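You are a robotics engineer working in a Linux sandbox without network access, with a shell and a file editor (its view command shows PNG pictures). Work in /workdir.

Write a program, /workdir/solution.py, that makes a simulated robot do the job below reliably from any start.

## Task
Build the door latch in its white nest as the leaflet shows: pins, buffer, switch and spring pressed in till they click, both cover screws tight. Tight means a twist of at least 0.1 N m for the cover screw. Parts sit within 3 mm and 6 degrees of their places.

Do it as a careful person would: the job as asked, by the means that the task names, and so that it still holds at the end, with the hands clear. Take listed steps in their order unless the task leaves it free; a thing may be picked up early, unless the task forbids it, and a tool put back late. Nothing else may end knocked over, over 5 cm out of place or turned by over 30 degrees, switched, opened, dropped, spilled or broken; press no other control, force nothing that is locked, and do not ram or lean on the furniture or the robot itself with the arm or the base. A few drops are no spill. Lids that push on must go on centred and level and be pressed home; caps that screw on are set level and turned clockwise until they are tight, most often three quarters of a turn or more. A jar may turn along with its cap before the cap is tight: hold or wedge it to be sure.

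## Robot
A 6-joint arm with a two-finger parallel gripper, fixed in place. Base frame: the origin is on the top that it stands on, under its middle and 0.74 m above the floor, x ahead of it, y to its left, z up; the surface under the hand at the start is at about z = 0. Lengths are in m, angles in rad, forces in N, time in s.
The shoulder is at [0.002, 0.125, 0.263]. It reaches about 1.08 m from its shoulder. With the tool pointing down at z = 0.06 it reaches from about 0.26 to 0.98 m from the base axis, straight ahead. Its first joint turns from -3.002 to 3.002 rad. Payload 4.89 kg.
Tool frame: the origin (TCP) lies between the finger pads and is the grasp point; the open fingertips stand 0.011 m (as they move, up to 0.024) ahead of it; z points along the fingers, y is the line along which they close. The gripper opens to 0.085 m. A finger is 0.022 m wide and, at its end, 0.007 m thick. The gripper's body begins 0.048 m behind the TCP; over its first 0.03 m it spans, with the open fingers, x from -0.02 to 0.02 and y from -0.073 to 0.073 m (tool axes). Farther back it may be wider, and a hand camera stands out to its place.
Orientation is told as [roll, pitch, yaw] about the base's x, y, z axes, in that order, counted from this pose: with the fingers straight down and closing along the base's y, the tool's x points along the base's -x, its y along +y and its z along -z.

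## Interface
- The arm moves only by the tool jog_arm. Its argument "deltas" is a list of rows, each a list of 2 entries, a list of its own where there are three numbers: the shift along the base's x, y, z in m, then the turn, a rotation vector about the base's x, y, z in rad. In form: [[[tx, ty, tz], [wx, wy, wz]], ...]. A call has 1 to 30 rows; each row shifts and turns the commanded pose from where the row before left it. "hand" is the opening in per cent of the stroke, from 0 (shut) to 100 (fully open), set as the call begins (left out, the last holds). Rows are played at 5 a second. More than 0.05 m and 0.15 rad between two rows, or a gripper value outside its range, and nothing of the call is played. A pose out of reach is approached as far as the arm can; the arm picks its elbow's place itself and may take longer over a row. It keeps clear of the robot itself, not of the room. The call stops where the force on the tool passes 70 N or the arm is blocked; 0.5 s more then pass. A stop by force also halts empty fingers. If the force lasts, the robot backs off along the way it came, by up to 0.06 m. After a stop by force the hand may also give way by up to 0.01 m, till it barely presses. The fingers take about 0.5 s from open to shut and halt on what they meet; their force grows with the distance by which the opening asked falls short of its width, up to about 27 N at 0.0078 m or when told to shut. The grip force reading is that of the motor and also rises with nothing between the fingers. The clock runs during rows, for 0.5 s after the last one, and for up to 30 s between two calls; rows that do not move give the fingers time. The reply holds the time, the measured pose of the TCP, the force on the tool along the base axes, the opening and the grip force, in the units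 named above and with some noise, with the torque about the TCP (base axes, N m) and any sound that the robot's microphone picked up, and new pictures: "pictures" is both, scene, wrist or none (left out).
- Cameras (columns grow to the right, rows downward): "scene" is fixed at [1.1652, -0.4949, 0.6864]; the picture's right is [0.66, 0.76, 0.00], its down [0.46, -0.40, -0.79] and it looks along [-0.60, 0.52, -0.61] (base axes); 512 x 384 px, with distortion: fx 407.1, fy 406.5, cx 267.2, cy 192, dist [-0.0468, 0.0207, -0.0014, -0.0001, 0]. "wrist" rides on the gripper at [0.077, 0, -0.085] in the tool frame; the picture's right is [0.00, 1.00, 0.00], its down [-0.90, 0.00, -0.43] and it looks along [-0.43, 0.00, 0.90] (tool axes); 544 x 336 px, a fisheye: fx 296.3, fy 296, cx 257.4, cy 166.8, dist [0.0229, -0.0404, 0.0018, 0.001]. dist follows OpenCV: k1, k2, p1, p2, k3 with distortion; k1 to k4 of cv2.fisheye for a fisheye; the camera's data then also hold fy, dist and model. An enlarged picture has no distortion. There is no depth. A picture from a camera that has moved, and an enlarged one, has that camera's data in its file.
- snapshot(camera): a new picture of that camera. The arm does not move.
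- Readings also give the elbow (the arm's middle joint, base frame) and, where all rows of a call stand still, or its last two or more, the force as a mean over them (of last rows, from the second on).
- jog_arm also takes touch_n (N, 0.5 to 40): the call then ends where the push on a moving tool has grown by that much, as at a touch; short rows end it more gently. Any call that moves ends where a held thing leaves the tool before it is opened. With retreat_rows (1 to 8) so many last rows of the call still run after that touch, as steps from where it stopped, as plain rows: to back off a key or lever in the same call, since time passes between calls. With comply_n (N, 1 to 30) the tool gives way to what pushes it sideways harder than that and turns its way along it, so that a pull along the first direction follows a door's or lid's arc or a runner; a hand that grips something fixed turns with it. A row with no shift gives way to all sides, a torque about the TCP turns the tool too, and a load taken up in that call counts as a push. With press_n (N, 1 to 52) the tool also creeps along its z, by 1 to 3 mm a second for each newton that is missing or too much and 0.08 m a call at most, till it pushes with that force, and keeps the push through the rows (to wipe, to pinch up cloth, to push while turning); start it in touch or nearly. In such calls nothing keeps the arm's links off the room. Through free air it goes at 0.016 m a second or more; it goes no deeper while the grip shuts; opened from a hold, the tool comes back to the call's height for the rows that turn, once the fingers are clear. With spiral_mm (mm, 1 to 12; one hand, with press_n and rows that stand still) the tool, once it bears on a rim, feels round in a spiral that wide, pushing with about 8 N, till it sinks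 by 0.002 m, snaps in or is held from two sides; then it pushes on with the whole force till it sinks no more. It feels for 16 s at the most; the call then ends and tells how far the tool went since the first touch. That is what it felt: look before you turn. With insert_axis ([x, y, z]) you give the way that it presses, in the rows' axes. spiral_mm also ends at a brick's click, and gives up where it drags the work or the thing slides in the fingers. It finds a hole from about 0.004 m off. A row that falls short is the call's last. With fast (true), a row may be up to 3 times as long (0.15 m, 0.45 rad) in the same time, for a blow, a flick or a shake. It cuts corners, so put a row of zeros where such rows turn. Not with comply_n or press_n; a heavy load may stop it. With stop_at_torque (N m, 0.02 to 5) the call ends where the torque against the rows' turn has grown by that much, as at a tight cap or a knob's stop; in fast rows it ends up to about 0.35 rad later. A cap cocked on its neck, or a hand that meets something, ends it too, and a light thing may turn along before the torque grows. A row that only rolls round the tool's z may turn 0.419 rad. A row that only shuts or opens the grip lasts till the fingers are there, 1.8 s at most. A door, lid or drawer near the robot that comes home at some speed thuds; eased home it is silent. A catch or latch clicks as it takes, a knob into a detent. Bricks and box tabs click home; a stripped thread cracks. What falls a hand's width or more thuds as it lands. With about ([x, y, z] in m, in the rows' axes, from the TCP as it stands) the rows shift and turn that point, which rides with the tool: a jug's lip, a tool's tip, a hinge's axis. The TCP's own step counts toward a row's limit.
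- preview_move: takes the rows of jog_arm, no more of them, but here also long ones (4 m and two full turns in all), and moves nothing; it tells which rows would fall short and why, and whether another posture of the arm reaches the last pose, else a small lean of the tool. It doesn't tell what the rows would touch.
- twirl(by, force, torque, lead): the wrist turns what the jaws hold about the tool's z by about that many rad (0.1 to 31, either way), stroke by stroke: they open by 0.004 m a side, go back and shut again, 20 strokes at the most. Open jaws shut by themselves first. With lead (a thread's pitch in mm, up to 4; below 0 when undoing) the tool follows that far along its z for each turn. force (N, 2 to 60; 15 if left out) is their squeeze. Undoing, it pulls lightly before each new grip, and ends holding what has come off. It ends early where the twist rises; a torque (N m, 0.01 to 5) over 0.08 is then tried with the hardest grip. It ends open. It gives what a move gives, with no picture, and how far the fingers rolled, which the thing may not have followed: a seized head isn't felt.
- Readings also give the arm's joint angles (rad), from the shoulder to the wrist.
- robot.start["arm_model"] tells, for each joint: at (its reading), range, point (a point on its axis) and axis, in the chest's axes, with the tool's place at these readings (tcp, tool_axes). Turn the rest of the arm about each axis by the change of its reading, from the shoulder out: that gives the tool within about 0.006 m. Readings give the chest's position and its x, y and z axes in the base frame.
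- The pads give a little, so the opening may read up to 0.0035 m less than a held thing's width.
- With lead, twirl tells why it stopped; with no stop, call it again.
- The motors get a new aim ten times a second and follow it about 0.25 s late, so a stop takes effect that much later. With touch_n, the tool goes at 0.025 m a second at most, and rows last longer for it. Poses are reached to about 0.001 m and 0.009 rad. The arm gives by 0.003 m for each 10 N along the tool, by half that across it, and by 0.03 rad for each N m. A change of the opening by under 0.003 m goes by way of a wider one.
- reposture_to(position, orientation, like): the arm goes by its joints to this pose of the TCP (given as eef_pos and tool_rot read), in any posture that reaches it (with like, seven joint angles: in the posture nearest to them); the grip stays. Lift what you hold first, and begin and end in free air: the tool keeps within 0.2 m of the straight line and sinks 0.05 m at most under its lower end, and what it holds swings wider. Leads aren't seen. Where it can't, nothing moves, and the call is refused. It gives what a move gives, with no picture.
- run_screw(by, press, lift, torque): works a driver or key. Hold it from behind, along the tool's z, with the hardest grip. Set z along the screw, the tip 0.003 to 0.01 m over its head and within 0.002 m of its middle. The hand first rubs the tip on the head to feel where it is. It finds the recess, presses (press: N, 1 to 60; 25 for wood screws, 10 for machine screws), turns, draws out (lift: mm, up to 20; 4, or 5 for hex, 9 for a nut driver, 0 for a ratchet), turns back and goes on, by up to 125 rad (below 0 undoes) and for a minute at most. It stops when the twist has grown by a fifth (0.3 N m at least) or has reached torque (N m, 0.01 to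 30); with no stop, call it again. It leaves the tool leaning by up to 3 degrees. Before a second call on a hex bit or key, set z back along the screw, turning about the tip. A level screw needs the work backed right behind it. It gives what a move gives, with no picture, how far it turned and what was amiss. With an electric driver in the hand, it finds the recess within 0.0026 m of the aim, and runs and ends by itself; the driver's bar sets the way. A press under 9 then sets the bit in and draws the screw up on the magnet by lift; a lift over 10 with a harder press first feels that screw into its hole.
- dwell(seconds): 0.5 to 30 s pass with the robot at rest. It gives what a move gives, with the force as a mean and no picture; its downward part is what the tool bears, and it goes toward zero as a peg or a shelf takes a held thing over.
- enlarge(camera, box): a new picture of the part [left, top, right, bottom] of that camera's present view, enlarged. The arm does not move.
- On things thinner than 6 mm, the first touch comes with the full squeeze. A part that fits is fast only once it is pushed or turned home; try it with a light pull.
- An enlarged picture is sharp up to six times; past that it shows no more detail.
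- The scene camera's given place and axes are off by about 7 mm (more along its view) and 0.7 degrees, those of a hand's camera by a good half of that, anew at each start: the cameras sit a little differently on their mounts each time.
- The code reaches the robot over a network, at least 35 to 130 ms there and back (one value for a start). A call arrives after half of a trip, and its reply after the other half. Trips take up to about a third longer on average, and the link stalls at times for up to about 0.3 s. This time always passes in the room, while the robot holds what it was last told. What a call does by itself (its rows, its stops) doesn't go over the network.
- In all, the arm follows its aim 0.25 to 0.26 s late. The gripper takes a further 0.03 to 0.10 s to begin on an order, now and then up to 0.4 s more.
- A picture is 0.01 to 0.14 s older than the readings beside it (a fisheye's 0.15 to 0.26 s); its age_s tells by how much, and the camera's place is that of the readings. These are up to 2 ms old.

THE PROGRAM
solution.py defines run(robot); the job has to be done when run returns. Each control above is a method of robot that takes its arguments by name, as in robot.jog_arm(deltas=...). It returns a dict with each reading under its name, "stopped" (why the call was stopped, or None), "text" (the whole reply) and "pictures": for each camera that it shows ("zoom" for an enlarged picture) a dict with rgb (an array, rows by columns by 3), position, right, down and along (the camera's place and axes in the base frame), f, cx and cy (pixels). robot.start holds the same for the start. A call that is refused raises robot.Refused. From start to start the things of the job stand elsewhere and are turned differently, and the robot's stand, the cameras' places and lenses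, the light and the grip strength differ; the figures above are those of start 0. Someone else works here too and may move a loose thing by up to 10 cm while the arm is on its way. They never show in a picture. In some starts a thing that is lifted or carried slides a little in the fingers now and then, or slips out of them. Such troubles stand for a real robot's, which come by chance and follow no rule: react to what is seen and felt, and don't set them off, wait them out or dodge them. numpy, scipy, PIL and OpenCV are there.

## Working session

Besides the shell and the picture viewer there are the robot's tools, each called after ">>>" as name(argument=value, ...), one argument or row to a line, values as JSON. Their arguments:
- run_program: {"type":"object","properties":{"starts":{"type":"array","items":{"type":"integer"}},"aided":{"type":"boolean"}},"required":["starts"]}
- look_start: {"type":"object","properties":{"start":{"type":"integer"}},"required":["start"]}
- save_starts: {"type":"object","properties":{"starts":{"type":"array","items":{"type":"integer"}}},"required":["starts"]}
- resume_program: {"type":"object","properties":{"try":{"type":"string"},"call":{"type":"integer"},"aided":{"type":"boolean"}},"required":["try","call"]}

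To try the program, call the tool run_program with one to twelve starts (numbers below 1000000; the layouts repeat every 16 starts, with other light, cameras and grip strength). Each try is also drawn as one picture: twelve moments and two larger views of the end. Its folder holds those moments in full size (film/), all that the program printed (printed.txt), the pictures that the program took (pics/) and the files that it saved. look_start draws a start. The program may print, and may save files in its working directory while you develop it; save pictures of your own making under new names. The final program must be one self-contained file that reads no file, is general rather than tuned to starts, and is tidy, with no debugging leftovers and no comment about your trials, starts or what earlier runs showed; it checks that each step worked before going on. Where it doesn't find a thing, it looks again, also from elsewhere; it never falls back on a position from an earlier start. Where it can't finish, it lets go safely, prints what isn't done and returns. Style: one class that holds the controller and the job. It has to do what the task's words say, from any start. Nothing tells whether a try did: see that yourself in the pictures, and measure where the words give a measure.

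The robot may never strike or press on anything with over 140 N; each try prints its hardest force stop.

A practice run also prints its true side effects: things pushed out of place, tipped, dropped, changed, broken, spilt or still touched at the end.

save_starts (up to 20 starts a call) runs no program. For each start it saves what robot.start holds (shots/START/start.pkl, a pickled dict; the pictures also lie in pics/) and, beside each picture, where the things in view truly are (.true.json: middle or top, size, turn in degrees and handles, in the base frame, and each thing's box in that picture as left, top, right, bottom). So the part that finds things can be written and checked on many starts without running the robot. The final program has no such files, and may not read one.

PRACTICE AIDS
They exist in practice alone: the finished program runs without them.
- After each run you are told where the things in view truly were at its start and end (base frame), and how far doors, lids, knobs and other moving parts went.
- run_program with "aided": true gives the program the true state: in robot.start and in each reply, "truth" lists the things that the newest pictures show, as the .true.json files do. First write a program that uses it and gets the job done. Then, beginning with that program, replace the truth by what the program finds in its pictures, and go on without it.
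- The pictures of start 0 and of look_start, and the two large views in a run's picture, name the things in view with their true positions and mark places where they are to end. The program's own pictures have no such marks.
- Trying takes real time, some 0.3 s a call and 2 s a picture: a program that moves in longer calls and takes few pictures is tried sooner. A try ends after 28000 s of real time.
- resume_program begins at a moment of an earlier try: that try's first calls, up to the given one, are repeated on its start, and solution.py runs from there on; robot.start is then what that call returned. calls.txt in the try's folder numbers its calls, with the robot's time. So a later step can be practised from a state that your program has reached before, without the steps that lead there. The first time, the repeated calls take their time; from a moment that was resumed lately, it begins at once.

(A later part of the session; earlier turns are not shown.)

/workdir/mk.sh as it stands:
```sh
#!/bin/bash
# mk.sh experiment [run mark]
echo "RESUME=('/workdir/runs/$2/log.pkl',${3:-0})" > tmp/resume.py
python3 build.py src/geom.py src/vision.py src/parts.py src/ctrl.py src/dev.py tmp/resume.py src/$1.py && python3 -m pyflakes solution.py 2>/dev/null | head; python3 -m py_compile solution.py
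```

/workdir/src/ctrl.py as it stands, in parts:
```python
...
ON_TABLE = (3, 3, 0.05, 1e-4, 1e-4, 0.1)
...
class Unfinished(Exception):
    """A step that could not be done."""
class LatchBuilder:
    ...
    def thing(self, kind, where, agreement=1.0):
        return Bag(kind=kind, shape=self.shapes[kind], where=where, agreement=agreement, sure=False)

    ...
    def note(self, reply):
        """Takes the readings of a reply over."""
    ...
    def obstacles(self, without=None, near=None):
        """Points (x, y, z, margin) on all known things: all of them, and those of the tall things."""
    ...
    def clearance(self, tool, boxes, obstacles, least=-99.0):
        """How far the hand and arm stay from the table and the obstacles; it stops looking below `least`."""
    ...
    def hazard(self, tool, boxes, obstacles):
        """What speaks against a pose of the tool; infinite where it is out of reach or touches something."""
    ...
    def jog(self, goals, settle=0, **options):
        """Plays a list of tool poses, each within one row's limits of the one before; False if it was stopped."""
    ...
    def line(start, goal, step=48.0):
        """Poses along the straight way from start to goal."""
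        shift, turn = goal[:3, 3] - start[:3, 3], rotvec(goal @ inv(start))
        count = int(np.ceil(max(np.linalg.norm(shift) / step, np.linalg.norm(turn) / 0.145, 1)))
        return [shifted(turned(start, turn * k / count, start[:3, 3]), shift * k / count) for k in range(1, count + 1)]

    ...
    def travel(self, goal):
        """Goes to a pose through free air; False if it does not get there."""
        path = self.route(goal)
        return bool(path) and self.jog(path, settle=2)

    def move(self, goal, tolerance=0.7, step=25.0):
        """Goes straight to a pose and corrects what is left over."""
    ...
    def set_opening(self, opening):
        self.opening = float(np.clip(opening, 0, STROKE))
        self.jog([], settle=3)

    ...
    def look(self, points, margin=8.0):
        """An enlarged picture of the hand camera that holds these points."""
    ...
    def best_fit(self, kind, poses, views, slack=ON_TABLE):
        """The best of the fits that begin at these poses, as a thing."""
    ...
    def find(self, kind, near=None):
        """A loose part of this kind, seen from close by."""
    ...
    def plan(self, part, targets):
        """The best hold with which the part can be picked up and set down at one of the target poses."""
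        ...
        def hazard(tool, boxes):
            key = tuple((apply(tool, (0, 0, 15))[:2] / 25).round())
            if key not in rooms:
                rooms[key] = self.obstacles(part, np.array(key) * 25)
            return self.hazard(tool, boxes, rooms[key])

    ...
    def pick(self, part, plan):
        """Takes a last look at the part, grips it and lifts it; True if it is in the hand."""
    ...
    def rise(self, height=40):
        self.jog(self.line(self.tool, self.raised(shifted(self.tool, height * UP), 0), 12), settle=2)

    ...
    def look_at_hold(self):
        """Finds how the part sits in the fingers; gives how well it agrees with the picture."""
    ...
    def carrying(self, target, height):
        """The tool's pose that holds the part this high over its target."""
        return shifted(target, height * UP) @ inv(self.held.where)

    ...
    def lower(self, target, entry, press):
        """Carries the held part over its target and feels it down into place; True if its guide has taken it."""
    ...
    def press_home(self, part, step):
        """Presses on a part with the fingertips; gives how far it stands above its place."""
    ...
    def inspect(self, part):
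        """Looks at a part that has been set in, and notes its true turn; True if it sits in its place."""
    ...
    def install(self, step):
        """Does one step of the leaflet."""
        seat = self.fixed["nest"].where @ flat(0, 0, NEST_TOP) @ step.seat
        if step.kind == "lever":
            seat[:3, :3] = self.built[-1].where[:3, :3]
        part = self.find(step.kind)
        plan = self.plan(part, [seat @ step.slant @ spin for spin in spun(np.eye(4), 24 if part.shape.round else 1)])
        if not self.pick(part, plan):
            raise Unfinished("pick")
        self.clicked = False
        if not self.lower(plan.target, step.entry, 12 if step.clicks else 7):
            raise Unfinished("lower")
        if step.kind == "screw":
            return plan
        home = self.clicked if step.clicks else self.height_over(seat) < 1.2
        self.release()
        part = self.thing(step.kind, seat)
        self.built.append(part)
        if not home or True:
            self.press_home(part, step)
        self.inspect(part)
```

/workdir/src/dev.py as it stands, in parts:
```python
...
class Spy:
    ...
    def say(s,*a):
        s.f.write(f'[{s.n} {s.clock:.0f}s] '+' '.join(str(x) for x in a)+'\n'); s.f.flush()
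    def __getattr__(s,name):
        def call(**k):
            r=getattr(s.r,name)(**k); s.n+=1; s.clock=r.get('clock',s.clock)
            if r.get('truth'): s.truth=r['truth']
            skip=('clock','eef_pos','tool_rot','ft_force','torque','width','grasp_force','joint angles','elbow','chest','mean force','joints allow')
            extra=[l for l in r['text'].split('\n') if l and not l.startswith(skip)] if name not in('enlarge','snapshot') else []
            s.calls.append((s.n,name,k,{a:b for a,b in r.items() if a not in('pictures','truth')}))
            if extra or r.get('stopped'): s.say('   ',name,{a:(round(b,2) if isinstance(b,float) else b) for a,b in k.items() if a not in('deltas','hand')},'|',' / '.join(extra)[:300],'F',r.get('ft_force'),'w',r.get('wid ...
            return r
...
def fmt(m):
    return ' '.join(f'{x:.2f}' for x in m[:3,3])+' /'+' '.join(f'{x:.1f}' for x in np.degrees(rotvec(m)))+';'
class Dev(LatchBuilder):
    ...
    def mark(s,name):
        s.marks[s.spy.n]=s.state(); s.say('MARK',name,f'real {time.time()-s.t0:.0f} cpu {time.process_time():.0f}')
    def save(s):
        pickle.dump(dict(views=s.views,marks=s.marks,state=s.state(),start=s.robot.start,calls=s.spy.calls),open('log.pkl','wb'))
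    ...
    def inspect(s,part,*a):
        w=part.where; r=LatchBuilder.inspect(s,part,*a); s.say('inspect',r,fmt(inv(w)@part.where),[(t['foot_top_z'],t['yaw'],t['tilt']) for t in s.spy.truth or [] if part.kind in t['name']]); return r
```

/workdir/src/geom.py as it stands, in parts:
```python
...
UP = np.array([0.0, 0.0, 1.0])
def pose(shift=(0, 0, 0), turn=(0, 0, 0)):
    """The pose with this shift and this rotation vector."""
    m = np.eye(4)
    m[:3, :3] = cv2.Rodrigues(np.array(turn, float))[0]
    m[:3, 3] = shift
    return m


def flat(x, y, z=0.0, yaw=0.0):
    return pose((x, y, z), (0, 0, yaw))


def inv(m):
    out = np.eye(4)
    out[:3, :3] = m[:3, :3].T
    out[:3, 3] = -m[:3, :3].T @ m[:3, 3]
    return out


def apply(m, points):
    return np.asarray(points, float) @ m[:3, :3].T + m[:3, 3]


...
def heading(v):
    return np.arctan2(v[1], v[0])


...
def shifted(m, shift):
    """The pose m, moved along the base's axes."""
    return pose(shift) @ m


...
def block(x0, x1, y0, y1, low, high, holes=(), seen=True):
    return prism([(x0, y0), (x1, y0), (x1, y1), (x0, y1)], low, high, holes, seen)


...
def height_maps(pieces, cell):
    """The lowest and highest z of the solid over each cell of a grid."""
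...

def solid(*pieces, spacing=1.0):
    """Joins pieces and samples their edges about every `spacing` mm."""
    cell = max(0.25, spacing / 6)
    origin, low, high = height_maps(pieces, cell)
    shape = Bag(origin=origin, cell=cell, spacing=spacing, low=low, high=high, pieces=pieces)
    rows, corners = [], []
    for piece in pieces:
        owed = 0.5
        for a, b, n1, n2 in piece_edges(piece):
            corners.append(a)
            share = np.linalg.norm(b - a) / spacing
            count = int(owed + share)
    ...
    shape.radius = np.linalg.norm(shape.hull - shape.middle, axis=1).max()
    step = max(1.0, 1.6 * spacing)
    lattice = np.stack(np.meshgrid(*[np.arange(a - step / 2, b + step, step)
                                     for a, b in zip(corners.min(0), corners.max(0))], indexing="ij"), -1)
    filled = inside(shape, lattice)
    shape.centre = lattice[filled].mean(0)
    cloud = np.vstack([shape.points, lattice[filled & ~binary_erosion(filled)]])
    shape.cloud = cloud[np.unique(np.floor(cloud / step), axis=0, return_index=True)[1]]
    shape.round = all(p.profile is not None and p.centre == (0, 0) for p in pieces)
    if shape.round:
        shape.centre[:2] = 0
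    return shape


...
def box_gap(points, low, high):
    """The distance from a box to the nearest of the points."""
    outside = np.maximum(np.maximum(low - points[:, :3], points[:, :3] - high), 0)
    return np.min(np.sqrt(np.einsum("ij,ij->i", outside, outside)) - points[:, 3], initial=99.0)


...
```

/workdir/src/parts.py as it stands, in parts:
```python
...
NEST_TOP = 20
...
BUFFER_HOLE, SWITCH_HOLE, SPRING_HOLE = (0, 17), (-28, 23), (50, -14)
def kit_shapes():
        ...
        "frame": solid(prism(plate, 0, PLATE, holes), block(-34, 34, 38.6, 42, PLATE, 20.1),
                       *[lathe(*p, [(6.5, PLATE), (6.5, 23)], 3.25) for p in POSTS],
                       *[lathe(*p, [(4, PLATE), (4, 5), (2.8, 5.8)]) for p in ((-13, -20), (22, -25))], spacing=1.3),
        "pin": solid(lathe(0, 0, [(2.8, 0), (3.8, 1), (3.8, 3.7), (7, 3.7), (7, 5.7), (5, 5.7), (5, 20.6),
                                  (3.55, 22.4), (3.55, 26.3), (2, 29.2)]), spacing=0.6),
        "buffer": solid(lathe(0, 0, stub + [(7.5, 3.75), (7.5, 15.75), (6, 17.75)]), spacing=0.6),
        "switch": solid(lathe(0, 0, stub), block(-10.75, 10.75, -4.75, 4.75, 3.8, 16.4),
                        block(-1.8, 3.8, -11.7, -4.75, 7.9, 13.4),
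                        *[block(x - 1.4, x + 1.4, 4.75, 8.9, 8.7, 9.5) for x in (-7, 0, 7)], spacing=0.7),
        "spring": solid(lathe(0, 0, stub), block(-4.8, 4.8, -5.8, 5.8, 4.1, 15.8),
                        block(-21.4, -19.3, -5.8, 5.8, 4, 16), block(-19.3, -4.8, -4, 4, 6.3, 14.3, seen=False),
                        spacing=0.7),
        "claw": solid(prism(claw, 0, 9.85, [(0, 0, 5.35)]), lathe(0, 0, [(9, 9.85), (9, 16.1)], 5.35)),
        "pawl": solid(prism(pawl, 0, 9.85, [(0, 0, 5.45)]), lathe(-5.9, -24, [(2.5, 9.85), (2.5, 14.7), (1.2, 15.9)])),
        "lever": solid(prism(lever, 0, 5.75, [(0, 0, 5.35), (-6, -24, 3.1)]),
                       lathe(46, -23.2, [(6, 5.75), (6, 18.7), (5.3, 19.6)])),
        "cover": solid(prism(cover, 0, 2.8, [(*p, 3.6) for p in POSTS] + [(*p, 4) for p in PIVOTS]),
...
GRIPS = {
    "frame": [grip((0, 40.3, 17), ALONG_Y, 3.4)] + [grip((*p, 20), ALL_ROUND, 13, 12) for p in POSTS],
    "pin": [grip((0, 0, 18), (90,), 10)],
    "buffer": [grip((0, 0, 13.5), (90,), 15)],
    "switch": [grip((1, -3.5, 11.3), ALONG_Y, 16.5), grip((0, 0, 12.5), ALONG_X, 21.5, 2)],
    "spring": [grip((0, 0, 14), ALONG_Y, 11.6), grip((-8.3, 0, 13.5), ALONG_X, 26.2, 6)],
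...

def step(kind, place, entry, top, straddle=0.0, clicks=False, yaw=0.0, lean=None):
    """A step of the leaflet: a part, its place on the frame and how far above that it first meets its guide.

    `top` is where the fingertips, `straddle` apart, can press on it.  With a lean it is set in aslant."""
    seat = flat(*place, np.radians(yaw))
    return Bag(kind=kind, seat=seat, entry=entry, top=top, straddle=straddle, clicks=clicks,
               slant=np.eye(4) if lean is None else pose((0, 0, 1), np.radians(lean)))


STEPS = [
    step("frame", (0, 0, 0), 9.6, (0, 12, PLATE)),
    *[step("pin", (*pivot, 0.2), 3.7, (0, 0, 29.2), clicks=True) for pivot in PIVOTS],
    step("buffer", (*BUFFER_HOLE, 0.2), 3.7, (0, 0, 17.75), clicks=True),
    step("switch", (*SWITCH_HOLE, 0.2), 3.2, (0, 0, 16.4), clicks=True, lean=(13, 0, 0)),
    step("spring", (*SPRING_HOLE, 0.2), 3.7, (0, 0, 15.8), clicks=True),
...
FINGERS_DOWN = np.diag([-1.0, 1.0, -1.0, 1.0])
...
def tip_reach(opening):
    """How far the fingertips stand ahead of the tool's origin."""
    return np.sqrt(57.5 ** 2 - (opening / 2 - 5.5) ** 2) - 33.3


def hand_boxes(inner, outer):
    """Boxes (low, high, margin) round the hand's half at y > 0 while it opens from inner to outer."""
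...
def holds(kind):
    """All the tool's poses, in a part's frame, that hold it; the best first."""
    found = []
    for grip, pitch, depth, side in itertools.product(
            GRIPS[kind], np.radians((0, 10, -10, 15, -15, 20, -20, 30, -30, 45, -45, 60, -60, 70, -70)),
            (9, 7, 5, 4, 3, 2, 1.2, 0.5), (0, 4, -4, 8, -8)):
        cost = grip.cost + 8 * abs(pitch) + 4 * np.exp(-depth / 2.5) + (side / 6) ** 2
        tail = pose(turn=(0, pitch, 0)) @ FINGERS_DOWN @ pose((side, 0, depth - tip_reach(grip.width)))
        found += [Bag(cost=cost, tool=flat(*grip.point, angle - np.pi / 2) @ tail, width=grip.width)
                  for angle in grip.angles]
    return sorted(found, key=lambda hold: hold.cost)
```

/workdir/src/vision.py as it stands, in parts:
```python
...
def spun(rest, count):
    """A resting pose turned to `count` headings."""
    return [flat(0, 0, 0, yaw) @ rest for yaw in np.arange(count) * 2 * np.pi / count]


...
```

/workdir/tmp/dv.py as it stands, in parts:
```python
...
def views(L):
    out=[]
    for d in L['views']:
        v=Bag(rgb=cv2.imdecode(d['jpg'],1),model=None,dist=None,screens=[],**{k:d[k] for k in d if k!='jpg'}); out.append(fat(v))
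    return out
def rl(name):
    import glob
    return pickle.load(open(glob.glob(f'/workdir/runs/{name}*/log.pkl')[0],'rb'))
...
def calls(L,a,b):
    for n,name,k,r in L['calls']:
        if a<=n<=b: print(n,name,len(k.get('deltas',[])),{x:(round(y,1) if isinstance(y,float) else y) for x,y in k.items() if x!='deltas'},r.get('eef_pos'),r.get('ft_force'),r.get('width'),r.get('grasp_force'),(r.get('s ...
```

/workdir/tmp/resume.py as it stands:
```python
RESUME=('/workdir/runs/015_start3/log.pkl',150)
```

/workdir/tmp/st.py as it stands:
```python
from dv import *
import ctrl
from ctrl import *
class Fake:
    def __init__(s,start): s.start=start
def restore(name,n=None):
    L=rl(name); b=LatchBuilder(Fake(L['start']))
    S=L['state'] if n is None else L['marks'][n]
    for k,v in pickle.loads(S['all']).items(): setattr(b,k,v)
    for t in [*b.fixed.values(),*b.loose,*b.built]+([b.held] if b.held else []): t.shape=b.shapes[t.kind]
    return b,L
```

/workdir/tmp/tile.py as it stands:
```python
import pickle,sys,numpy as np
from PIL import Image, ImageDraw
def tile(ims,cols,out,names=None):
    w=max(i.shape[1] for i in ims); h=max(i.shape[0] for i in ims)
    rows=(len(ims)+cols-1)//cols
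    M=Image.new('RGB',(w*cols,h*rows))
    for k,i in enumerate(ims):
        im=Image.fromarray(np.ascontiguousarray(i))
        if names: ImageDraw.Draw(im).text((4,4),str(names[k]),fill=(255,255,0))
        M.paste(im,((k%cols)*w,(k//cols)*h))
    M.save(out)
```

```bash
cd /workdir; python3 - <<'E'
import re
p=open('src/parts.py').read()
p=p.replace('''def step(kind, place, entry, top, straddle=0.0, clicks=False, yaw=0.0, lean=None):
    """A step of the leaflet: a part, its place on the frame and how far above that it first meets its guide.

    `top` is where the fingertips, `straddle` apart, can press on it.  With a lean it is set in aslant."""
    seat = flat(*place, np.radians(yaw))
    return Bag(kind=kind, seat=seat, entry=entry, top=top, straddle=straddle, clicks=clicks,
               slant=np.eye(4) if lean is None else pose((0, 0, 1), np.radians(lean)))
''','''def step(kind, place, entry, top, straddle=0.0, clicks=False, yaw=0.0, short=0.0):
    """A step of the leaflet: a part, its place on the frame and how far above that it first meets its guide.

    `top` is where the fingertips, `straddle` apart, can press on it; they may have to let go `short` of its place."""
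    return Bag(kind=kind, seat=flat(*place, np.radians(yaw)), entry=entry, top=top, straddle=straddle, clicks=clicks,
               short=short)
''')
p=p.replace('''step("switch", (*SWITCH_HOLE, 0.2), 3.2, (0, 0, 16.4), clicks=True, lean=(13, 0, 0)),''','''step("switch", (*SWITCH_HOLE, 0.2), 3.7, (0, 0, 16.4), clicks=True, short=3.5),''')
p=p.replace('''*[block(x - 1.4, x + 1.4, 4.75, 8.9, 8.7, 9.5) for x in (-7, 0, 7)], spacing=0.7),''','''*[block(x - 1.4, x + 1.4, 4.75, 8.9, 8.7, 9.5) for x in (-7, 0, 7)], spacing=0.7, firm=3),''')
p=p.replace('''    found = []
    for grip, pitch, depth, side in itertools.product(
            GRIPS[kind], np.radians((0, 10, -10, 15, -15, 20, -20, 30, -30, 45, -45, 60, -60, 70, -70)),
            (9, 7, 5, 4, 3, 2, 1.2, 0.5), (0, 4, -4, 8, -8)):
        cost = grip.cost + 8 * abs(pitch) + 4 * np.exp(-depth / 2.5) + (side / 6) ** 2
''','''    found = []
    spots = [*itertools.product((9, 7, 5, 4, 3, 2, 1.2, 0.5), (0, 4, -4, 8, -8)), (0, 11), (0, -11)]
    for grip, pitch, (depth, side) in itertools.product(
            GRIPS[kind], np.radians((0, 10, -10, 20, -20, 30, -30, 45, -45, 60, -60, 70, -70)), spots):
        if depth == 0 and not 0.5 < pitch * np.sign(side) < 1:
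            continue
        cost = grip.cost + 8 * abs(pitch) + 4 * np.exp(-depth / 2.5) + (side / 6) ** 2
''')
open('src/parts.py','w').write(p)
g=open('src/geom.py').read()
g=g.replace('''def solid(*pieces, spacing=1.0):
    """Joins pieces and samples their edges about every `spacing` mm."""
    cell = max(0.25, spacing / 6)
    origin, low, high = height_maps(pieces, cell)''','''def solid(*pieces, spacing=1.0, firm=None):
    """Joins pieces and samples their edges about every `spacing` mm; only the `firm` first ones stop a finger."""
    cell = max(0.25, spacing / 6)
    origin, low, high = height_maps(pieces, cell)''')
g=g.replace('''    shape.round = all(''','''    if firm:
        shape.cloud = solid(*pieces[:firm], spacing=spacing).cloud
    shape.round = all(''')
open('src/geom.py','w').write(g)
c=open('src/ctrl.py').read()
c=c.replace("[seat @ step.slant @ spin for spin","[shifted(seat, step.short * UP) @ spin for spin")
c=c.replace("if not self.lower(plan.target, step.entry","if not self.lower(shifted(plan.target, -step.short * UP), step.entry")
open('src/ctrl.py','w').write(c)
E
cat > tmp/t1.py <<'E'
from st import *
b,L=restore('015_start3')
part=[t for t in b.loose if t.kind=='switch'][0]
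step=STEPS[4]
seat=b.fixed["nest"].where @ flat(0, 0, NEST_TOP) @ step.seat
ob=b.obstacles(part,seat[:3,3]); op=b.obstacles(part,part.where[:3,3])
for h in holds('switch'):
    tip=apply(h.tool,[(11,0,tip_reach(h.width)),(-11,0,tip_reach(h.width))])
    if h.width!=16.5 or abs(tip[:,2].min()-11.3)>0.01 or abs(h.tool[2,2])>0.99: continue
    own=part.shape.cloud; local=np.c_[apply(inv(h.tool),own),np.zeros(len(own))]; local[:,1]=abs(local[:,1])
    g=min(box_gap(local, low, high) for low, high, _ in hand_boxes(h.width + 2, h.width + 6))
    print(round(h.cost,1),fmt(h.tool),tip.ravel(),'own',round(g,2),'pick',round(b.clearance(part.where@h.tool,hand_boxes(h.width,h.width+9),op),2),'place',[round(b.clearance(shifted(seat,s*UP)@h.tool,hand_boxes(h.width,h.width+o),ob),2) for s in (2.5,3,3.5,4) for o in (3,4.5)])
for s in (2.5,3,3.5,4):
  t=time.time() if 0 else 0; p=b.plan(part,[shifted(seat,s*UP)]); print(s,p and (p.cost,fmt(p.hold.tool),p.hold.width))
E
cd tmp; python3 t1.py
```

```text
11.5 3.54 -3.50 37.70 /-0.00 -150.00 -0.00; [-18.05  -3.5   22.3    1.    -3.5   11.3 ] own 1.0 pick 12.32 place [np.float64(0.0), np.float64(0.0), np.float64(0.0), np.float64(0.0), np.float64(0.0), np.float64(0.0), np.float64(0.0), np.float64(0.0)]
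11.5 -1.54 -3.50 37.70 /173.87 -0.00 46.59; [20.05 -3.5  22.3   1.   -3.5  11.3 ] own 1.0 pick 12.32 place [np.float64(0.0), np.float64(0.0), np.float64(0.0), np.float64(0.0), np.float64(0.0), np.float64(0.0), np.float64(0.09), np.float64(0.0)]
11.5 -1.54 -3.50 37.70 /0.00 150.00 0.00; [ 1.   -3.5  11.3  20.05 -3.5  22.3 ] own 1.0 pick 12.32 place [np.float64(0.0), np.float64(0.0), np.float64(0.0), np.float64(0.0), np.float64(0.0), np.float64(0.0), np.float64(0.09), np.float64(0.0)]
11.5 3.54 -3.50 37.70 /-173.87 0.00 46.59; [  1.    -3.5   11.3  -18.05  -3.5   22.3 ] own 1.0 pick 12.32 place [np.float64(0.0), np.float64(0.0), np.float64(0.0), np.float64(0.0), np.float64(0.0), np.float64(0.0), np.float64(0.0), np.float64(0.0)]
13.6 10.29 -3.50 36.14 /-0.00 -135.00 -0.00; [-14.56  -3.5   26.86   1.    -3.5   11.3 ] own 1.0 pick 6.86 place [np.float64(0.0), np.float64(0.0), np.float64(0.0), np.float64(0.0), np.float64(0.0), np.float64(0.0), np.float64(0.09), np.float64(0.0)]
13.6 -8.29 -3.50 36.14 /166.30 -0.00 68.88; [16.56 -3.5  26.86  1.   -3.5  11.3 ] own 1.0 pick 8.56 place [np.float64(0.0), np.float64(0.0), np.float64(0.0), np.float64(0.0), np.float64(0.0), np.float64(0.0), np.float64(0.0), np.float64(0.0)]
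13.6 -8.29 -3.50 36.14 /0.00 135.00 0.00; [ 1.   -3.5  11.3  16.56 -3.5  26.86] own 1.0 pick -2.6 place [np.float64(0.0), np.float64(0.0), np.float64(0.0), np.float64(0.0), np.float64(0.0), np.float64(0.0), np.float64(0.0), np.float64(0.0)]
13.6 10.29 -3.50 36.14 /-166.30 0.00 68.88; [  1.    -3.5   11.3  -14.56  -3.5   26.86] own 1.0 pick -2.8 place [-99.0, -99.0, -99.0, -99.0, -99.0, -99.0, -99.0, -99.0]
2.5 None
3 None
3.5 None
4 None
```

```bash
cd /workdir; cat > src/x_c.py <<'E'
def run(robot):
    b=Dev(robot); say=b.say
    def tr(k): return [(t['centre'],t['foot_top_z'],t['yaw'],t['tilt']) for t in b.spy.truth or [] if k in t['name']]
    def exact(goal,tol=0.35,xy=0.7):
        for i in range(10):
            b.jog(b.line(b.tool,goal,10),settle=2)
            e=(goal-b.tool)[:3,3]
            if abs(e[2])<tol and np.linalg.norm(e[:2])<xy: break
        return i+1,e.round(1)
    try:
        step=STEPS[4]; seat=b.fixed["nest"].where @ flat(0, 0, NEST_TOP) @ step.seat
        part=b.find('switch'); w=16.5; best=None
        for ang in (0,np.pi):
            for sg in (1,-1):
                h=flat(1,-3.5,11.3,ang)@pose(turn=(0,np.radians(30)*sg,0))@FINGERS_DOWN@pose((11*sg,0,-tip_reach(w)))
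                c=b.hazard(part.where@h,hand_boxes(w,w+7),b.obstacles(part,part.where[:3,3]))+b.hazard(shifted(seat,15*UP)@h,hand_boxes(w,w+7),b.obstacles(part,seat[:3,3]))
                say(fmt(h),c)
                if best is None or c<best[0]: best=(c,h)
        h=best[1]; b.opening=w+7
        b.travel(shifted(part.where@h,40*UP))
        seen=b.best_fit('switch',[part.where],[b.look(apply(part.where,part.shape.hull))],(1,1,*ON_TABLE[2:])); part.where=seen.where
        g=part.where@h
        b.move(shifted(g,8*UP)); say('exact',exact(g))
        b.set_opening(w-1.5); b.set_opening(0); say(' hard',b.width,b.force,b.reply['grasp_force'],fmt(inv(g)@b.tool))
        b.loose=[t for t in b.loose if t is not part]
        b.held=Bag(kind='switch',shape=part.shape,where=shifted(inv(h),(inv(b.tool)@g)[:3,3]*(1,0,1)),width=w,reading=b.width); b.rise()
        b.travel(b.carrying(seat,20)); b.look_at_hold(); say(tr('switch')); b.mark('above')
        say('exact',exact(b.carrying(seat,7),1,0.4))
        b.jog(b.line(b.tool,b.carrying(seat,-1),2),2,touch_n=3); say('touch',fmt(inv(seat)@b.tool@b.held.where),b.force)
        b.look_at_hold(); say(tr('switch'))
        b.jog([],3,press_n=6,spiral_mm=2,insert_axis=[0,0,-1]); say('spiral',fmt(inv(seat)@b.tool@b.held.where),b.force,b.clicked)
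        b.look_at_hold(); say(tr('switch'))
        b.set_opening(w+3); say('open',b.width,b.force,fmt(inv(seat)@b.tool@b.held.where)); b.held=None; b.look(apply(seat,part.shape.hull)); say(tr('switch'))
        b.rise(); part=b.thing('switch',seat); b.built.append(part); b.inspect(part)
        b.clicked=False; b.press_home(part,step); b.inspect(part); b.mark('switch')
        for step in STEPS[len(b.built):11]:
            b.tag=step.kind; b.install(step); b.mark(step.kind)
    except Exception:
        say(traceback.format_exc())
    b.save()
E
./mk.sh x_c 015_start3 150
```

```text
(no output)
```

>>> resume_program(
  try="015_start3",
  call=150,
  aided=true,
)

```text
start 3: the program ran to its end; ended at 548 s after 161 calls; force stops 0; side effects: none; picture: runs/017_start3/film.png
truly, at the start (base frame, m): latch frame middle [0.364, 0.047, 0.012], turned -175.0 degrees; latch claw middle [0.413, 0.166, 0.008], turned -23.0 degrees; latch pawl middle [0.15, 0.338, 0.008], turned -10.0 degrees; release lever middle [0.238, 0.303, 0.01], turned 52.0 degrees; latch cover middle [0.359, 0.342, 0.009], turned 27.0 degrees; pivot pin middle [0.552, 0.155, 0.015], turned 24.0 degrees; pivot pin middle [0.486, 0.451, 0.015], turned 134.0 degrees; rubber buffer middle [0.583, 0.399, 0.009], turned 121.0 degrees; micro switch middle [0.515, 0.376, 0.008], turned -60.0 degrees; pawl spring middle [0.741, 0.145, 0.007], turned -165.0 degrees; cover screw middle [0.788, 0.121, 0.008], turned 6.0 degrees; leaflet middle [0.56, 0.601, 0.133], turned 0.0 degrees
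truly, at the end (base frame, m): latch frame middle [0.5, 0.27, 0.032], turned 0.0 degrees; latch claw middle [0.487, 0.261, 0.034], turned 0.0 degrees; latch pawl middle [0.523, 0.263, 0.034], turned -2.0 degrees; release lever middle [0.549, 0.269, 0.046], turned -2.0 degrees; latch cover middle [0.306, 0.37, 0.009], turned 28.0 degrees; pivot pin middle [0.474, 0.262, 0.035], turned -19.0 degrees; rubber buffer middle [0.5, 0.287, 0.029], turned 30.0 degrees; micro switch middle [0.473, 0.289, 0.029], turned 4.0 degrees; pawl spring middle [0.543, 0.256, 0.028], turned 0.0 degrees; cover screw middle [0.788, 0.121, 0.008], turned 6.0 degrees; leaflet middle [0.56, 0.601, 0.133], turned 0.0 degrees; way bar (green end pushed in: it drives in; red: o middle [0.72, 0.408, 0.108], slid to 0.005 (shut -0.005, open 0.005); tool block middle [0.722, 0.413, 0.035], turned -18.0 degrees; electric cross screwdriver middle [0.722, 0.412, 0.159], turned -18.0 degrees
truly, parts that move: way bar (green end pushed in: it drives in; red: o slides from -5 (shut) to 5 (open) mm: 5 at the start, 5 to 5 on the way, 5 at the end
```

```bash
cd /workdir; cut -c1-220 runs/017_start3/trace.txt
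```

```text
[155 279s] 3.54 -3.50 37.70 /-0.0 -150.0 -0.0; 3.6775179508749405
[155 279s] -1.54 -3.50 37.70 /0.0 150.0 0.0; 3.7606529819766408
[155 279s] -1.54 -3.50 37.70 /173.9 -0.0 46.6; 4.447469322004879
[155 279s] 3.54 -3.50 37.70 /-173.9 0.0 46.6; 4.813877841174616
[165 298s] exact (3, array([0.6, 0.1, 0.3]))
[167 301s]  hard 17.1 [-0.6  0.1  0.2] 24.2 -0.43 0.51 -0.29 /0.2 0.2 0.1;
[170 306s] hold -1.01 0.20 -0.17 /-0.4 -1.8 -0.3; 0.9052213739784847
[170 306s] [([0.473, 0.289, 0.049], [0.04, 0.057], 0.0, 2)]
[170 306s] MARK above real 41 cpu 5
[175 313s] exact (5, array([-0.2,  0.1, -0.9]))
[176 314s]     jog_arm {'touch_n': 3} | stopped in row 5: the force on the tool changed by as much as was asked; the commanded pose now lies on the row's line, as far along as the tool got F [-0.8, -0.4, 0.1] w 0.0171
[176 314s] touch -0.78 -0.45 1.58 /0.1 0.2 0.2; [-0.8 -0.4  0.1]
[177 314s] hold -0.48 0.06 -0.10 /-0.1 -0.8 -0.2; 0.9036762585589934
[177 314s] [([0.472, 0.289, 0.031], [0.022, 0.04], 0.0, 2)]
[178 326s]     jog_arm {'press_n': 6, 'spiral_mm': 2, 'insert_axis': [0, 0, -1]} | the tool went since the first touch: [-0.0008, -0.0019, -0.0017] / stopped in row 3: it sank and bears again, or is held from two sides; 
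[178 326s] spiral -1.27 -1.24 -0.22 /2.2 -0.1 -0.9; [1.8 1.  0.7] True
[179 326s] hold 0.02 0.00 0.11 /-0.0 1.3 -0.3; 0.9325769650585509
[179 326s] [([0.472, 0.288, 0.029], [0.02, 0.039], 0.0, 5)]
[180 327s] open 19.5 [-0.5  0.2  2.6] -1.22 -1.11 0.20 /2.4 1.1 -0.7;
[181 327s] [([0.472, 0.288, 0.03], [0.02, 0.04], -3.0, 8)]
[183 329s] inspect False 0.00 0.00 0.00 /0.0 -0.0 3.7; [([0.022, 0.038], 4.0, 0)]
[186 337s]     jog_arm {'touch_n': 4} | heard: snap / stopped in row 9: the force on the tool changed by as much as was asked; the commanded pose now lies on the row's line, as far along as the tool got F [-0.3, 0.0, 0.2
[188 341s] press_home 0.14 True
[189 341s] inspect True 0.00 0.00 0.00 /0.0 -0.0 1.0; [([0.02, 0.037], 4.0, 0)]
[189 341s] MARK switch real 103 cpu 5
[193 350s] plan spring 731.44 142.90 0.36 /-16.7 -2.1 -164.7; 1 (4.1, '0.00 0.00 36.20 /180.0 -0.0 0.0;', 20.6) 0.4
[200 365s] pick True 12.3
[202 371s] hold 0.48 -0.08 -0.23 /0.0 2.0 0.5; 0.8555419296483321
[207 378s]     jog_arm {'touch_n': 5} | heard: snap F [1.0, -2.4, 0.9] w 0.0123
[207 378s] lower True 0.93 -0.19 0.12 /-0.5 -0.5 0.2; [ 1.  -2.4  0.9] True
[212 390s]     jog_arm {'touch_n': 4} | stopped in row 9: the force on the tool changed by as much as was asked; the commanded pose now lies on the row's line, as far along as the tool got F [-0.2, -0.2, -0.3] w 0.0
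[214 394s] press_home -0.26 True
[215 394s] inspect True 0.00 0.00 0.00 /0.0 -0.0 0.5; [([0.02, 0.036], 1.0, 0)]
[215 394s] MARK spring real 164 cpu 9
[217 397s] plan claw 400.70 171.79 -0.00 /-0.0 0.0 -22.8; 1 (1.3, '0.00 0.00 34.59 /127.3 127.3 0.0;', 27) 0.2
[224 411s] pick True 17.8
[226 413s] hold -0.11 0.14 -0.03 /0.4 -0.1 -0.1; 0.816508184442119
[231 422s]     jog_arm {'touch_n': 5} | stopped in row 15: the force on the tool changed by as much as was asked; the commanded pose now lies on the row's line, as far along as the tool got F [0.7, 0.0, -1.3] w 0.0178
[231 422s] lower True -0.43 -0.09 0.50 /0.3 -0.6 -0.0; [ 0.7  0.  -1.3] False
[237 434s]     jog_arm {'touch_n': 4} | stopped in row 9: the force on the tool changed by as much as was asked; the commanded pose now lies on the row's line, as far along as the tool got F [-1.0, -0.6, -0.1] w 0.0133
[239 438s] press_home -0.22 False
[240 438s] inspect True 0.00 0.00 0.00 /-0.0 0.0 -0.2; [([0.026, 0.043], 0.0, 1)]
[240 438s] MARK claw real 211 cpu 10
[242 441s] plan pawl 156.70 354.45 -0.00 /-0.0 -0.0 -10.1; 1 (9.2, '-5.90 -24.00 35.62 /90.0 -155.9 -0.0;', 14) 2.2
[252 457s] pick True 4.7
[254 461s] hold 0.29 0.11 0.22 /0.6 0.6 0.3; 0.8315627210010412
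[259 468s]     jog_arm {'touch_n': 5} | stopped in row 9: the force on the tool changed by as much as was asked; the commanded pose now lies on the row's line, as far along as the tool got F [-1.7, -1.8, 1.1] w 0.0047
[260 471s]     jog_arm {'press_n': 7, 'spiral_mm': 3, 'insert_axis': [0, 0, -1]} | the tool went since the first touch: [-0.0007, -0.0011, -0.0088] / stopped in row 3: it sank and bears again, or is held from two sides; 
[260 471s] lower True -1.05 -0.66 5.61 /1.0 -0.1 -0.1; [-0.4 -0.4  0.5] False
[268 484s]     jog_arm {'touch_n': 4} | stopped in row 8: the force on the tool changed by as much as was asked; the commanded pose now lies on the row's line, as far along as the tool got F [0.7, 0.3, 0.5] w 0.0129
[270 488s] press_home -0.07 False
[271 488s] inspect True 0.00 0.00 0.00 /-0.0 0.0 -1.1; [([0.026, 0.042], -2.0, 0), ([0.02, 0.036], 0.0, 0)]
[271 488s] MARK pawl real 269 cpu 13
[273 491s] plan lever 216.74 293.40 0.00 /-0.0 0.0 52.6; 1 (4.7, '31.19 -15.61 26.11 /40.5 175.4 0.0;', 26.4) 0.2
[283 505s] pick True 17.8
[285 509s] hold -0.20 0.40 0.27 /-0.6 -0.5 0.0; 0.9008833136377579
[289 515s]     jog_arm {'touch_n': 5} | stopped in row 11: the force on the tool changed by as much as was asked; the commanded pose now lies on the row's line, as far along as the tool got F [0.3, 0.0, -0.7] w 0.0178
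[289 515s] lower True 0.21 -0.05 -0.12 /0.3 0.2 0.2; [ 0.3  0.  -0.7] False
[297 529s]     jog_arm {'touch_n': 4} | stopped in row 8: the force on the tool changed by as much as was asked; the commanded pose now lies on the row's line, as far along as the tool got F [0.1, -0.1, -0.9] w 0.0129
[299 532s] press_home 0.13 False
[300 532s] inspect True 0.00 0.00 0.00 /0.0 -0.0 0.3; [([0.036, 0.056], -2.0, 0)]
[300 532s] MARK lever real 320 cpu 14
[302 535s] plan cover 362.92 334.35 -0.00 /-0.0 -0.0 27.0; 1 (0.2, '-4.00 17.05 29.13 /0.0 180.0 0.0;', 14.5) 0.0
[311 548s] pick False 14.8
[311 548s] Traceback (most recent call last):
  File "solution.py", line 1498, in run
    b.tag=step.kind; b.install(step); b.mark(step.kind)
                     ~~~~~~~~~^^^^^^
  File "solution.py", line 1383, in install
    raise Unfinished("pick")
<run_path>.Unfinished: pick
```

```bash
cd /workdir/tmp; python3 - <<'E'
from dv import *
L=rl('017_start3'); calls(L,300,312)
V=[v for v in views(L) if v.n>=183]; print([(v.n,v.tag) for v in V])
for v in V[-3:]: print(v.n,[(t['name'],t['centre'],t['yaw']) for t in v.truth if 'cover' in t['name']])
W=[v for v in V if v.n in (189,215,240,271,300)]+V[-3:]
cv2.imwrite('/workdir/tmp/o.png',cv2.cvtColor(np.vstack([np.hstack([cv2.resize(v.rgb,(380,380)) for v in W[k:k+4]]) for k in (0,4)]),cv2.COLOR_RGB2BGR))
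E
```

```text
300 enlarge 0 {'camera': 'wrist', 'box': [151, 125, 286, 259]} None None None None  
301 jog_arm 11 {'hand': 15.3} [0.3571, 0.3347, 0.147] [0.1, 1.0, -0.2] 0.0129 0.1  
302 enlarge 0 {'camera': 'wrist', 'box': [149, 32, 362, 244]} None None None None  
303 jog_arm 8 {'hand': 17.1} [0.352, 0.3466, 0.0712] [-1.2, 0.5, 0.3] 0.0142 0.1  
304 enlarge 0 {'camera': 'wrist', 'box': [128, 58, 336, 266]} None None None None  
305 jog_arm 3 {'hand': 17.1} [0.3524, 0.3487, 0.0567] [0.6, 1.1, 0.0] 0.0142 0.0  
306 jog_arm 3 {'hand': 17.1} [0.3516, 0.3478, 0.0568] [0.8, 0.6, 0.8] 0.0142 0.1  
307 jog_arm 8 {'hand': 17.1, 'touch_n': 4} [0.3507, 0.3478, 0.0297] [0.2, 0.0, -0.6] 0.0142 0.1  
308 jog_arm 3 {'hand': 17.1} [0.3519, 0.3476, 0.029] [0.7, -0.5, 0.3] 0.0142 0.0  
309 jog_arm 3 {'hand': 0.0} [0.3519, 0.3476, 0.029] [0.2, 0.9, 0.3] 0.0 19.2  
310 jog_arm 3 {'hand': 17.1} [0.352, 0.3476, 0.029] [1.1, -0.1, 0.4] 0.0148 0.0  
311 jog_arm 6 {'hand': 17.1} [0.3518, 0.3489, 0.0683] [-0.7, 0.1, 0.4] 0.0148 0.0  
[(183, 'buffer'), (189, 'buffer'), (191, 'spring'), (193, 'spring'), (195, 'spring'), (202, 'spring'), (215, 'spring'), (217, 'claw'), (219, 'claw'), (226, 'claw'), (240, 'claw'), (242, 'pawl'), (244, 'pawl'), (254, 'pawl'), (271, 'pawl'), (273, 'lever'), (275, 'lever'), (285, 'lever'), (300, 'lever'), (302, 'cover'), (304, 'cover')]
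300 [('latch cover', [0.359, 0.342, 0.009], 27.0), ('cover screw', [0.788, 0.121, 0.008], 6.0), ('cover screw', [0.581, 0.354, 0.008], -15.0)]
302 [('latch cover', [0.359, 0.342, 0.009], 27.0), ('cover screw', [0.788, 0.121, 0.008], 6.0), ('cover screw', [0.581, 0.354, 0.008], -15.0)]
304 [('latch cover', [0.359, 0.342, 0.009], 27.0), ('cover screw', [0.788, 0.121, 0.008], 6.0), ('cover screw', [0.581, 0.354, 0.008], -15.0)]
```

View /workdir/tmp/o.png

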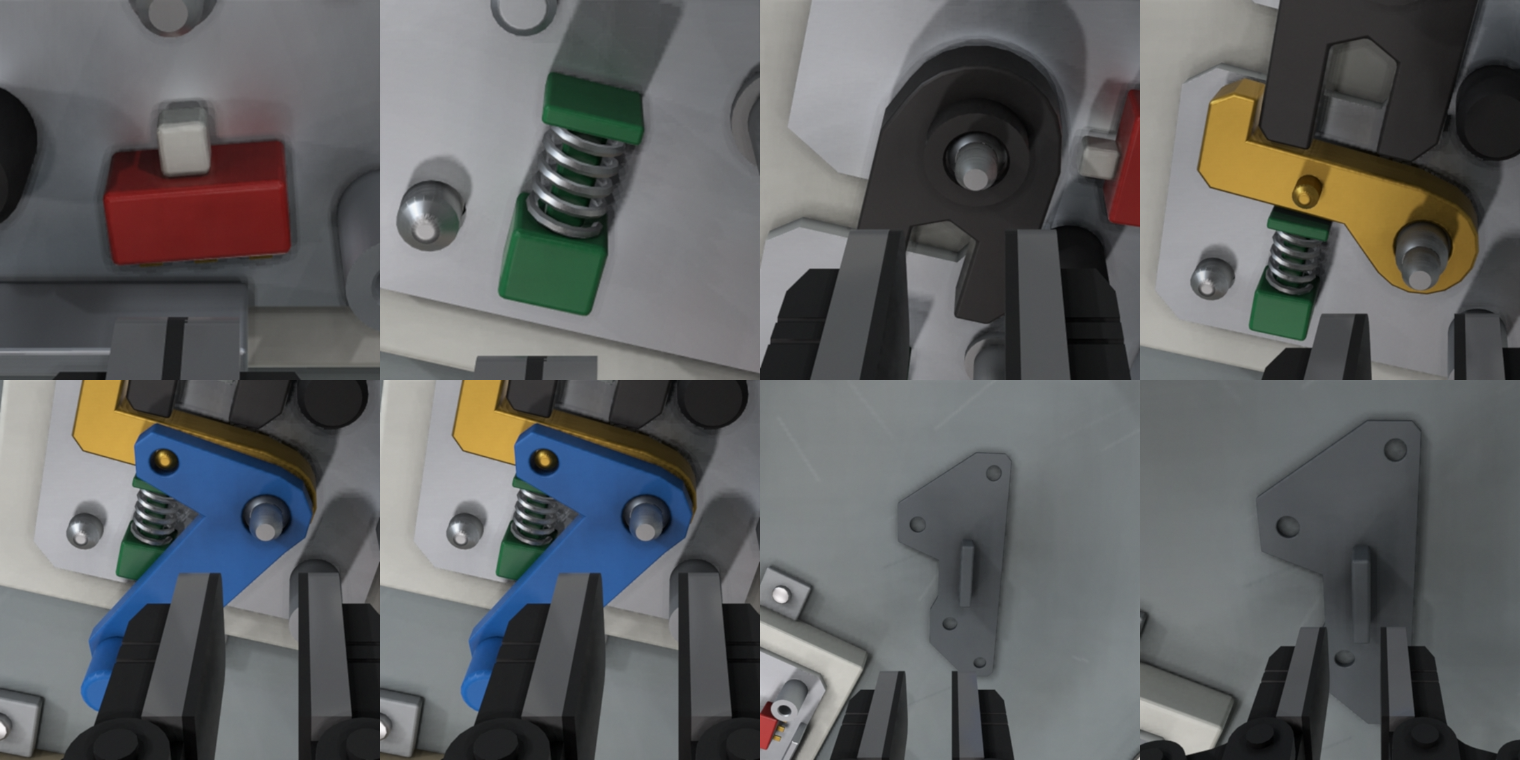

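```bash
cd /workdir; python3 - <<'E'
c=open('src/ctrl.py').read()
c=c.replace('''        part = self.find(step.kind)
        plan = self.plan(part, [shifted(seat, step.short * UP) @ spin for spin in spun(np.eye(4), 24 if part.shape.round else 1)])
        if not self.pick(part, plan):
            raise Unfinished("pick")
''','''        near = None
        for _ in range(4):
            part = self.find(step.kind, near)
            near = apply(part.where, part.shape.middle)
            plan = self.plan(part, [shifted(seat, step.short * UP) @ spin for spin in spun(np.eye(4), 24 if part.shape.round else 1)])
            if self.pick(part, plan):
                break
        else:
            raise Unfinished("pick")
''')
open('src/ctrl.py','w').write(c)
E
cat > src/x_d.py <<'E'
def run(robot):
    b=Dev(robot); say=b.say
    def tr(k): return [(t['centre'],t['foot_top_z'],t['yaw'],t['tilt']) for t in b.spy.truth or [] if k in t['name']]
    try:
        for step in STEPS[len(b.built):11]:
            b.tag=step.kind; b.install(step); b.mark(step.kind)
        b.look_at_hold(); say(tr('screw'))
    except Exception:
        say(traceback.format_exc())
    b.save()
E
./mk.sh x_d 017_start3 300
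```

```text
(no output)
```

>>> resume_program(
  try="017_start3",
  call=300,
  aided=true,
)

```text
start 3: the program ran to its end; ended at 646 s after 62 calls; force stops 0; side effects: dl screw1 is still touched; picture: runs/018_start3/film.png
truly, at the start (base frame, m): latch frame middle [0.364, 0.047, 0.012], turned -175.0 degrees; latch claw middle [0.413, 0.166, 0.008], turned -23.0 degrees; latch pawl middle [0.15, 0.338, 0.008], turned -10.0 degrees; release lever middle [0.238, 0.303, 0.01], turned 52.0 degrees; latch cover middle [0.359, 0.342, 0.009], turned 27.0 degrees; pivot pin middle [0.552, 0.155, 0.015], turned 24.0 degrees; pivot pin middle [0.486, 0.451, 0.015], turned 134.0 degrees; rubber buffer middle [0.583, 0.399, 0.009], turned 121.0 degrees; micro switch middle [0.515, 0.376, 0.008], turned -60.0 degrees; pawl spring middle [0.741, 0.145, 0.007], turned -165.0 degrees; cover screw middle [0.788, 0.121, 0.008], turned 6.0 degrees; leaflet middle [0.56, 0.601, 0.133], turned 0.0 degrees
truly, at the end (base frame, m): latch frame middle [0.5, 0.27, 0.032], turned 0.0 degrees; latch claw middle [0.487, 0.261, 0.034], turned 0.0 degrees; latch pawl middle [0.523, 0.263, 0.034], turned -2.0 degrees; release lever middle [0.549, 0.269, 0.046], turned -1.0 degrees; latch cover middle [0.5, 0.279, 0.051], turned 0.0 degrees; pivot pin middle [0.474, 0.262, 0.035], turned -19.0 degrees; pawl spring middle [0.543, 0.256, 0.028], turned 0.0 degrees; cover screw middle [0.448, 0.298, 0.048], turned 19.0 degrees; way bar (green end pushed in: it drives in; red: o middle [0.72, 0.408, 0.108], slid to 0.005 (shut -0.005, open 0.005); tool block middle [0.722, 0.413, 0.035], turned -18.0 degrees; electric cross screwdriver middle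 [0.722, 0.412, 0.159], turned -18.0 degrees; leaflet middle [0.56, 0.601, 0.133], turned 0.0 degrees
truly, parts that move: way bar (green end pushed in: it drives in; red: o slides from -5 (shut) to 5 (open) mm: 5 at the start, 5 to 5 on the way, 5 at the end
```

```bash
cd /workdir; cut -c1-240 runs/018_start3/trace.txt
```

```text
[303 537s] plan cover 362.84 334.43 -0.00 /-0.0 -0.0 26.9; 1 (0.2, '-4.00 17.05 29.13 /0.0 180.0 0.0;', 14.5) 0.1
[314 552s] pick False 14.6
[318 558s] plan cover 310.22 363.07 0.00 /0.0 0.0 27.8; 1 (0.2, '-4.00 17.05 29.13 /0.0 180.0 0.0;', 14.5) 0.1
[327 570s] pick True 6.2
[329 573s] hold 0.58 0.21 0.21 /-0.8 0.6 -0.0; 0.6961010239847267
[333 578s]     jog_arm {'touch_n': 5} | stopped in row 5: the force on the tool changed by as much as was asked; the commanded pose now lies on the row's line, as far along as the tool got F [-1.0, 0.2, -1.3] w 0.0062
[334 590s]     jog_arm {'press_n': 7, 'spiral_mm': 3, 'insert_axis': [0, 0, -1]} | the tool went since the first touch: [-0.0005, -0.0015, -0.0007] / stopped in row 3: it sank and bears again, or is held from two sides; the commanded pose i
[334 590s] lower True -0.03 -0.94 -1.23 /1.7 -0.8 -0.2; [-0.6  0.3  0.1] False
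[340 600s]     jog_arm {'touch_n': 4} | stopped in row 8: the force on the tool changed by as much as was asked; the commanded pose now lies on the row's line, as far along as the tool got F [-0.2, 0.3, 1.7] w 0.0
[342 604s] press_home 0.04 False
[343 604s] inspect True 0.00 0.00 0.00 /-0.0 0.0 -0.2; [([0.043, 0.06], 0.0, 1), ([0.0, 0.016], 6.0, 0), ([0.0, 0.016], -15.0, 0)]
[343 604s] MARK cover real 79 cpu 4
[347 613s] plan screw 787.80 121.06 -0.01 /0.0 -0.0 0.2; 24 (3.6, '0.00 0.00 37.50 /0.0 180.0 0.0;', 20) 4.4
[355 632s] pick True 10.3
[357 636s] hold -0.25 -0.16 0.00 /1.2 -1.3 0.0; 0.7070868291143005
[360 641s]     jog_arm {'touch_n': 5} | stopped in row 7: the force on the tool changed by as much as was asked; the commanded pose now lies on the row's line, as far along as the tool got F [0.7, 0.0, 1.0] w 0.0103
[361 645s]     jog_arm {'press_n': 7, 'spiral_mm': 3, 'insert_axis': [0, 0, -1]} | the tool went since the first touch: [-0.0004, -0.0008, -0.0005] / stopped in row 3: it sank and bears again, or is held from two sides; the commanded pose i
[361 645s] lower True -0.91 0.06 5.18 /1.0 -0.1 0.4; [1.  0.7 0.5] False
[361 645s] MARK screw real 130 cpu 10
[362 645s] hold -0.64 0.07 -0.02 /0.3 -1.6 0.0; 0.7242036926966549
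[362 645s] [([0.448, 0.298, 0.048], [0.04, 0.056], 19.0, 0), ([0.581, 0.354, 0.008], [0.0, 0.016], -15.0, 0), ([0.722, 0.412, 0.159], [0.092, 0.226], -18.0, 0)]
```

```bash
cd /workdir; cat > src/x_d.py <<'E'
def run(robot):
    b=Dev(robot); say=b.say
    def tr(k): return [(t['centre'],t['foot_top_z'],t['yaw'],t['tilt']) for t in b.spy.truth or [] if k in t['name']][:1]
    try:
        seat=b.fixed["nest"].where @ flat(0, 0, NEST_TOP) @ STEPS[10].seat
        say('roll',b.reply['joint angles'],fmt(b.tool))
        b.set_opening(18); held=b.held; b.held=None
        goal=b.tool.copy(); goal[:3,:3]=flat(0,0,0,heading(b.tool[:3,0])+np.pi)[:3,:3]@FINGERS_DOWN[:3,:3]; goal[:2,3]=seat[:2,3]
        b.move(goal,0.4); b.look([seat[:3,3]+15*UP],20); say(fmt(b.tool),tr('cover screw'))
        for k in range(5):
            r=b.note(b.robot.twirl(by=12.6,force=15,torque=0.2,lead=1.0)); say(r['text'].replace('\n',' / ')); say({a:v for a,v in r.items() if a not in ('text','truth','pictures')}.keys())
            b.look([seat[:3,3]+15*UP],20); say(fmt(b.tool),tr('cover screw'))
    except Exception:
        say(traceback.format_exc())
    b.save()
E
./mk.sh x_d 018_start3 361
```

```text
(no output)
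```

>>> resume_program(
  try="018_start3",
  call=361,
  aided=true,
)

```text
start 3: the program ran to its end; ended at 815 s after 14 calls; force stops 0; side effects: dl screw1 is still touched; picture: runs/019_start3/film.png
truly, at the start (base frame, m): latch frame middle [0.364, 0.047, 0.012], turned -175.0 degrees; latch claw middle [0.413, 0.166, 0.008], turned -23.0 degrees; latch pawl middle [0.15, 0.338, 0.008], turned -10.0 degrees; release lever middle [0.238, 0.303, 0.01], turned 52.0 degrees; latch cover middle [0.359, 0.342, 0.009], turned 27.0 degrees; pivot pin middle [0.552, 0.155, 0.015], turned 24.0 degrees; pivot pin middle [0.486, 0.451, 0.015], turned 134.0 degrees; rubber buffer middle [0.583, 0.399, 0.009], turned 121.0 degrees; micro switch middle [0.515, 0.376, 0.008], turned -60.0 degrees; pawl spring middle [0.741, 0.145, 0.007], turned -165.0 degrees; cover screw middle [0.788, 0.121, 0.008], turned 6.0 degrees; leaflet middle [0.56, 0.601, 0.133], turned 0.0 degrees
truly, at the end (base frame, m): latch frame middle [0.5, 0.27, 0.032], turned 0.0 degrees; latch claw middle [0.487, 0.261, 0.034], turned 1.0 degrees; latch pawl middle [0.523, 0.263, 0.034], turned -2.0 degrees; release lever middle [0.549, 0.268, 0.046], turned -1.0 degrees; latch cover middle [0.5, 0.279, 0.052], turned 0.0 degrees; pawl spring middle [0.543, 0.256, 0.028], turned 0.0 degrees; way bar (green end pushed in: it drives in; red: o middle [0.72, 0.408, 0.108], slid to 0.005 (shut -0.005, open 0.005); tool block middle [0.722, 0.413, 0.035], turned -18.0 degrees; electric cross screwdriver middle [0.722, 0.412, 0.159], turned -18.0 degrees; leaflet middle [0.56, 0.601, 0.133], turned 0.0 degrees
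truly, parts that move: way bar (green end pushed in: it drives in; red: o slides from -5 (shut) to 5 (open) mm: 5 at the start, 5 to 5 on the way, 5 at the end
```

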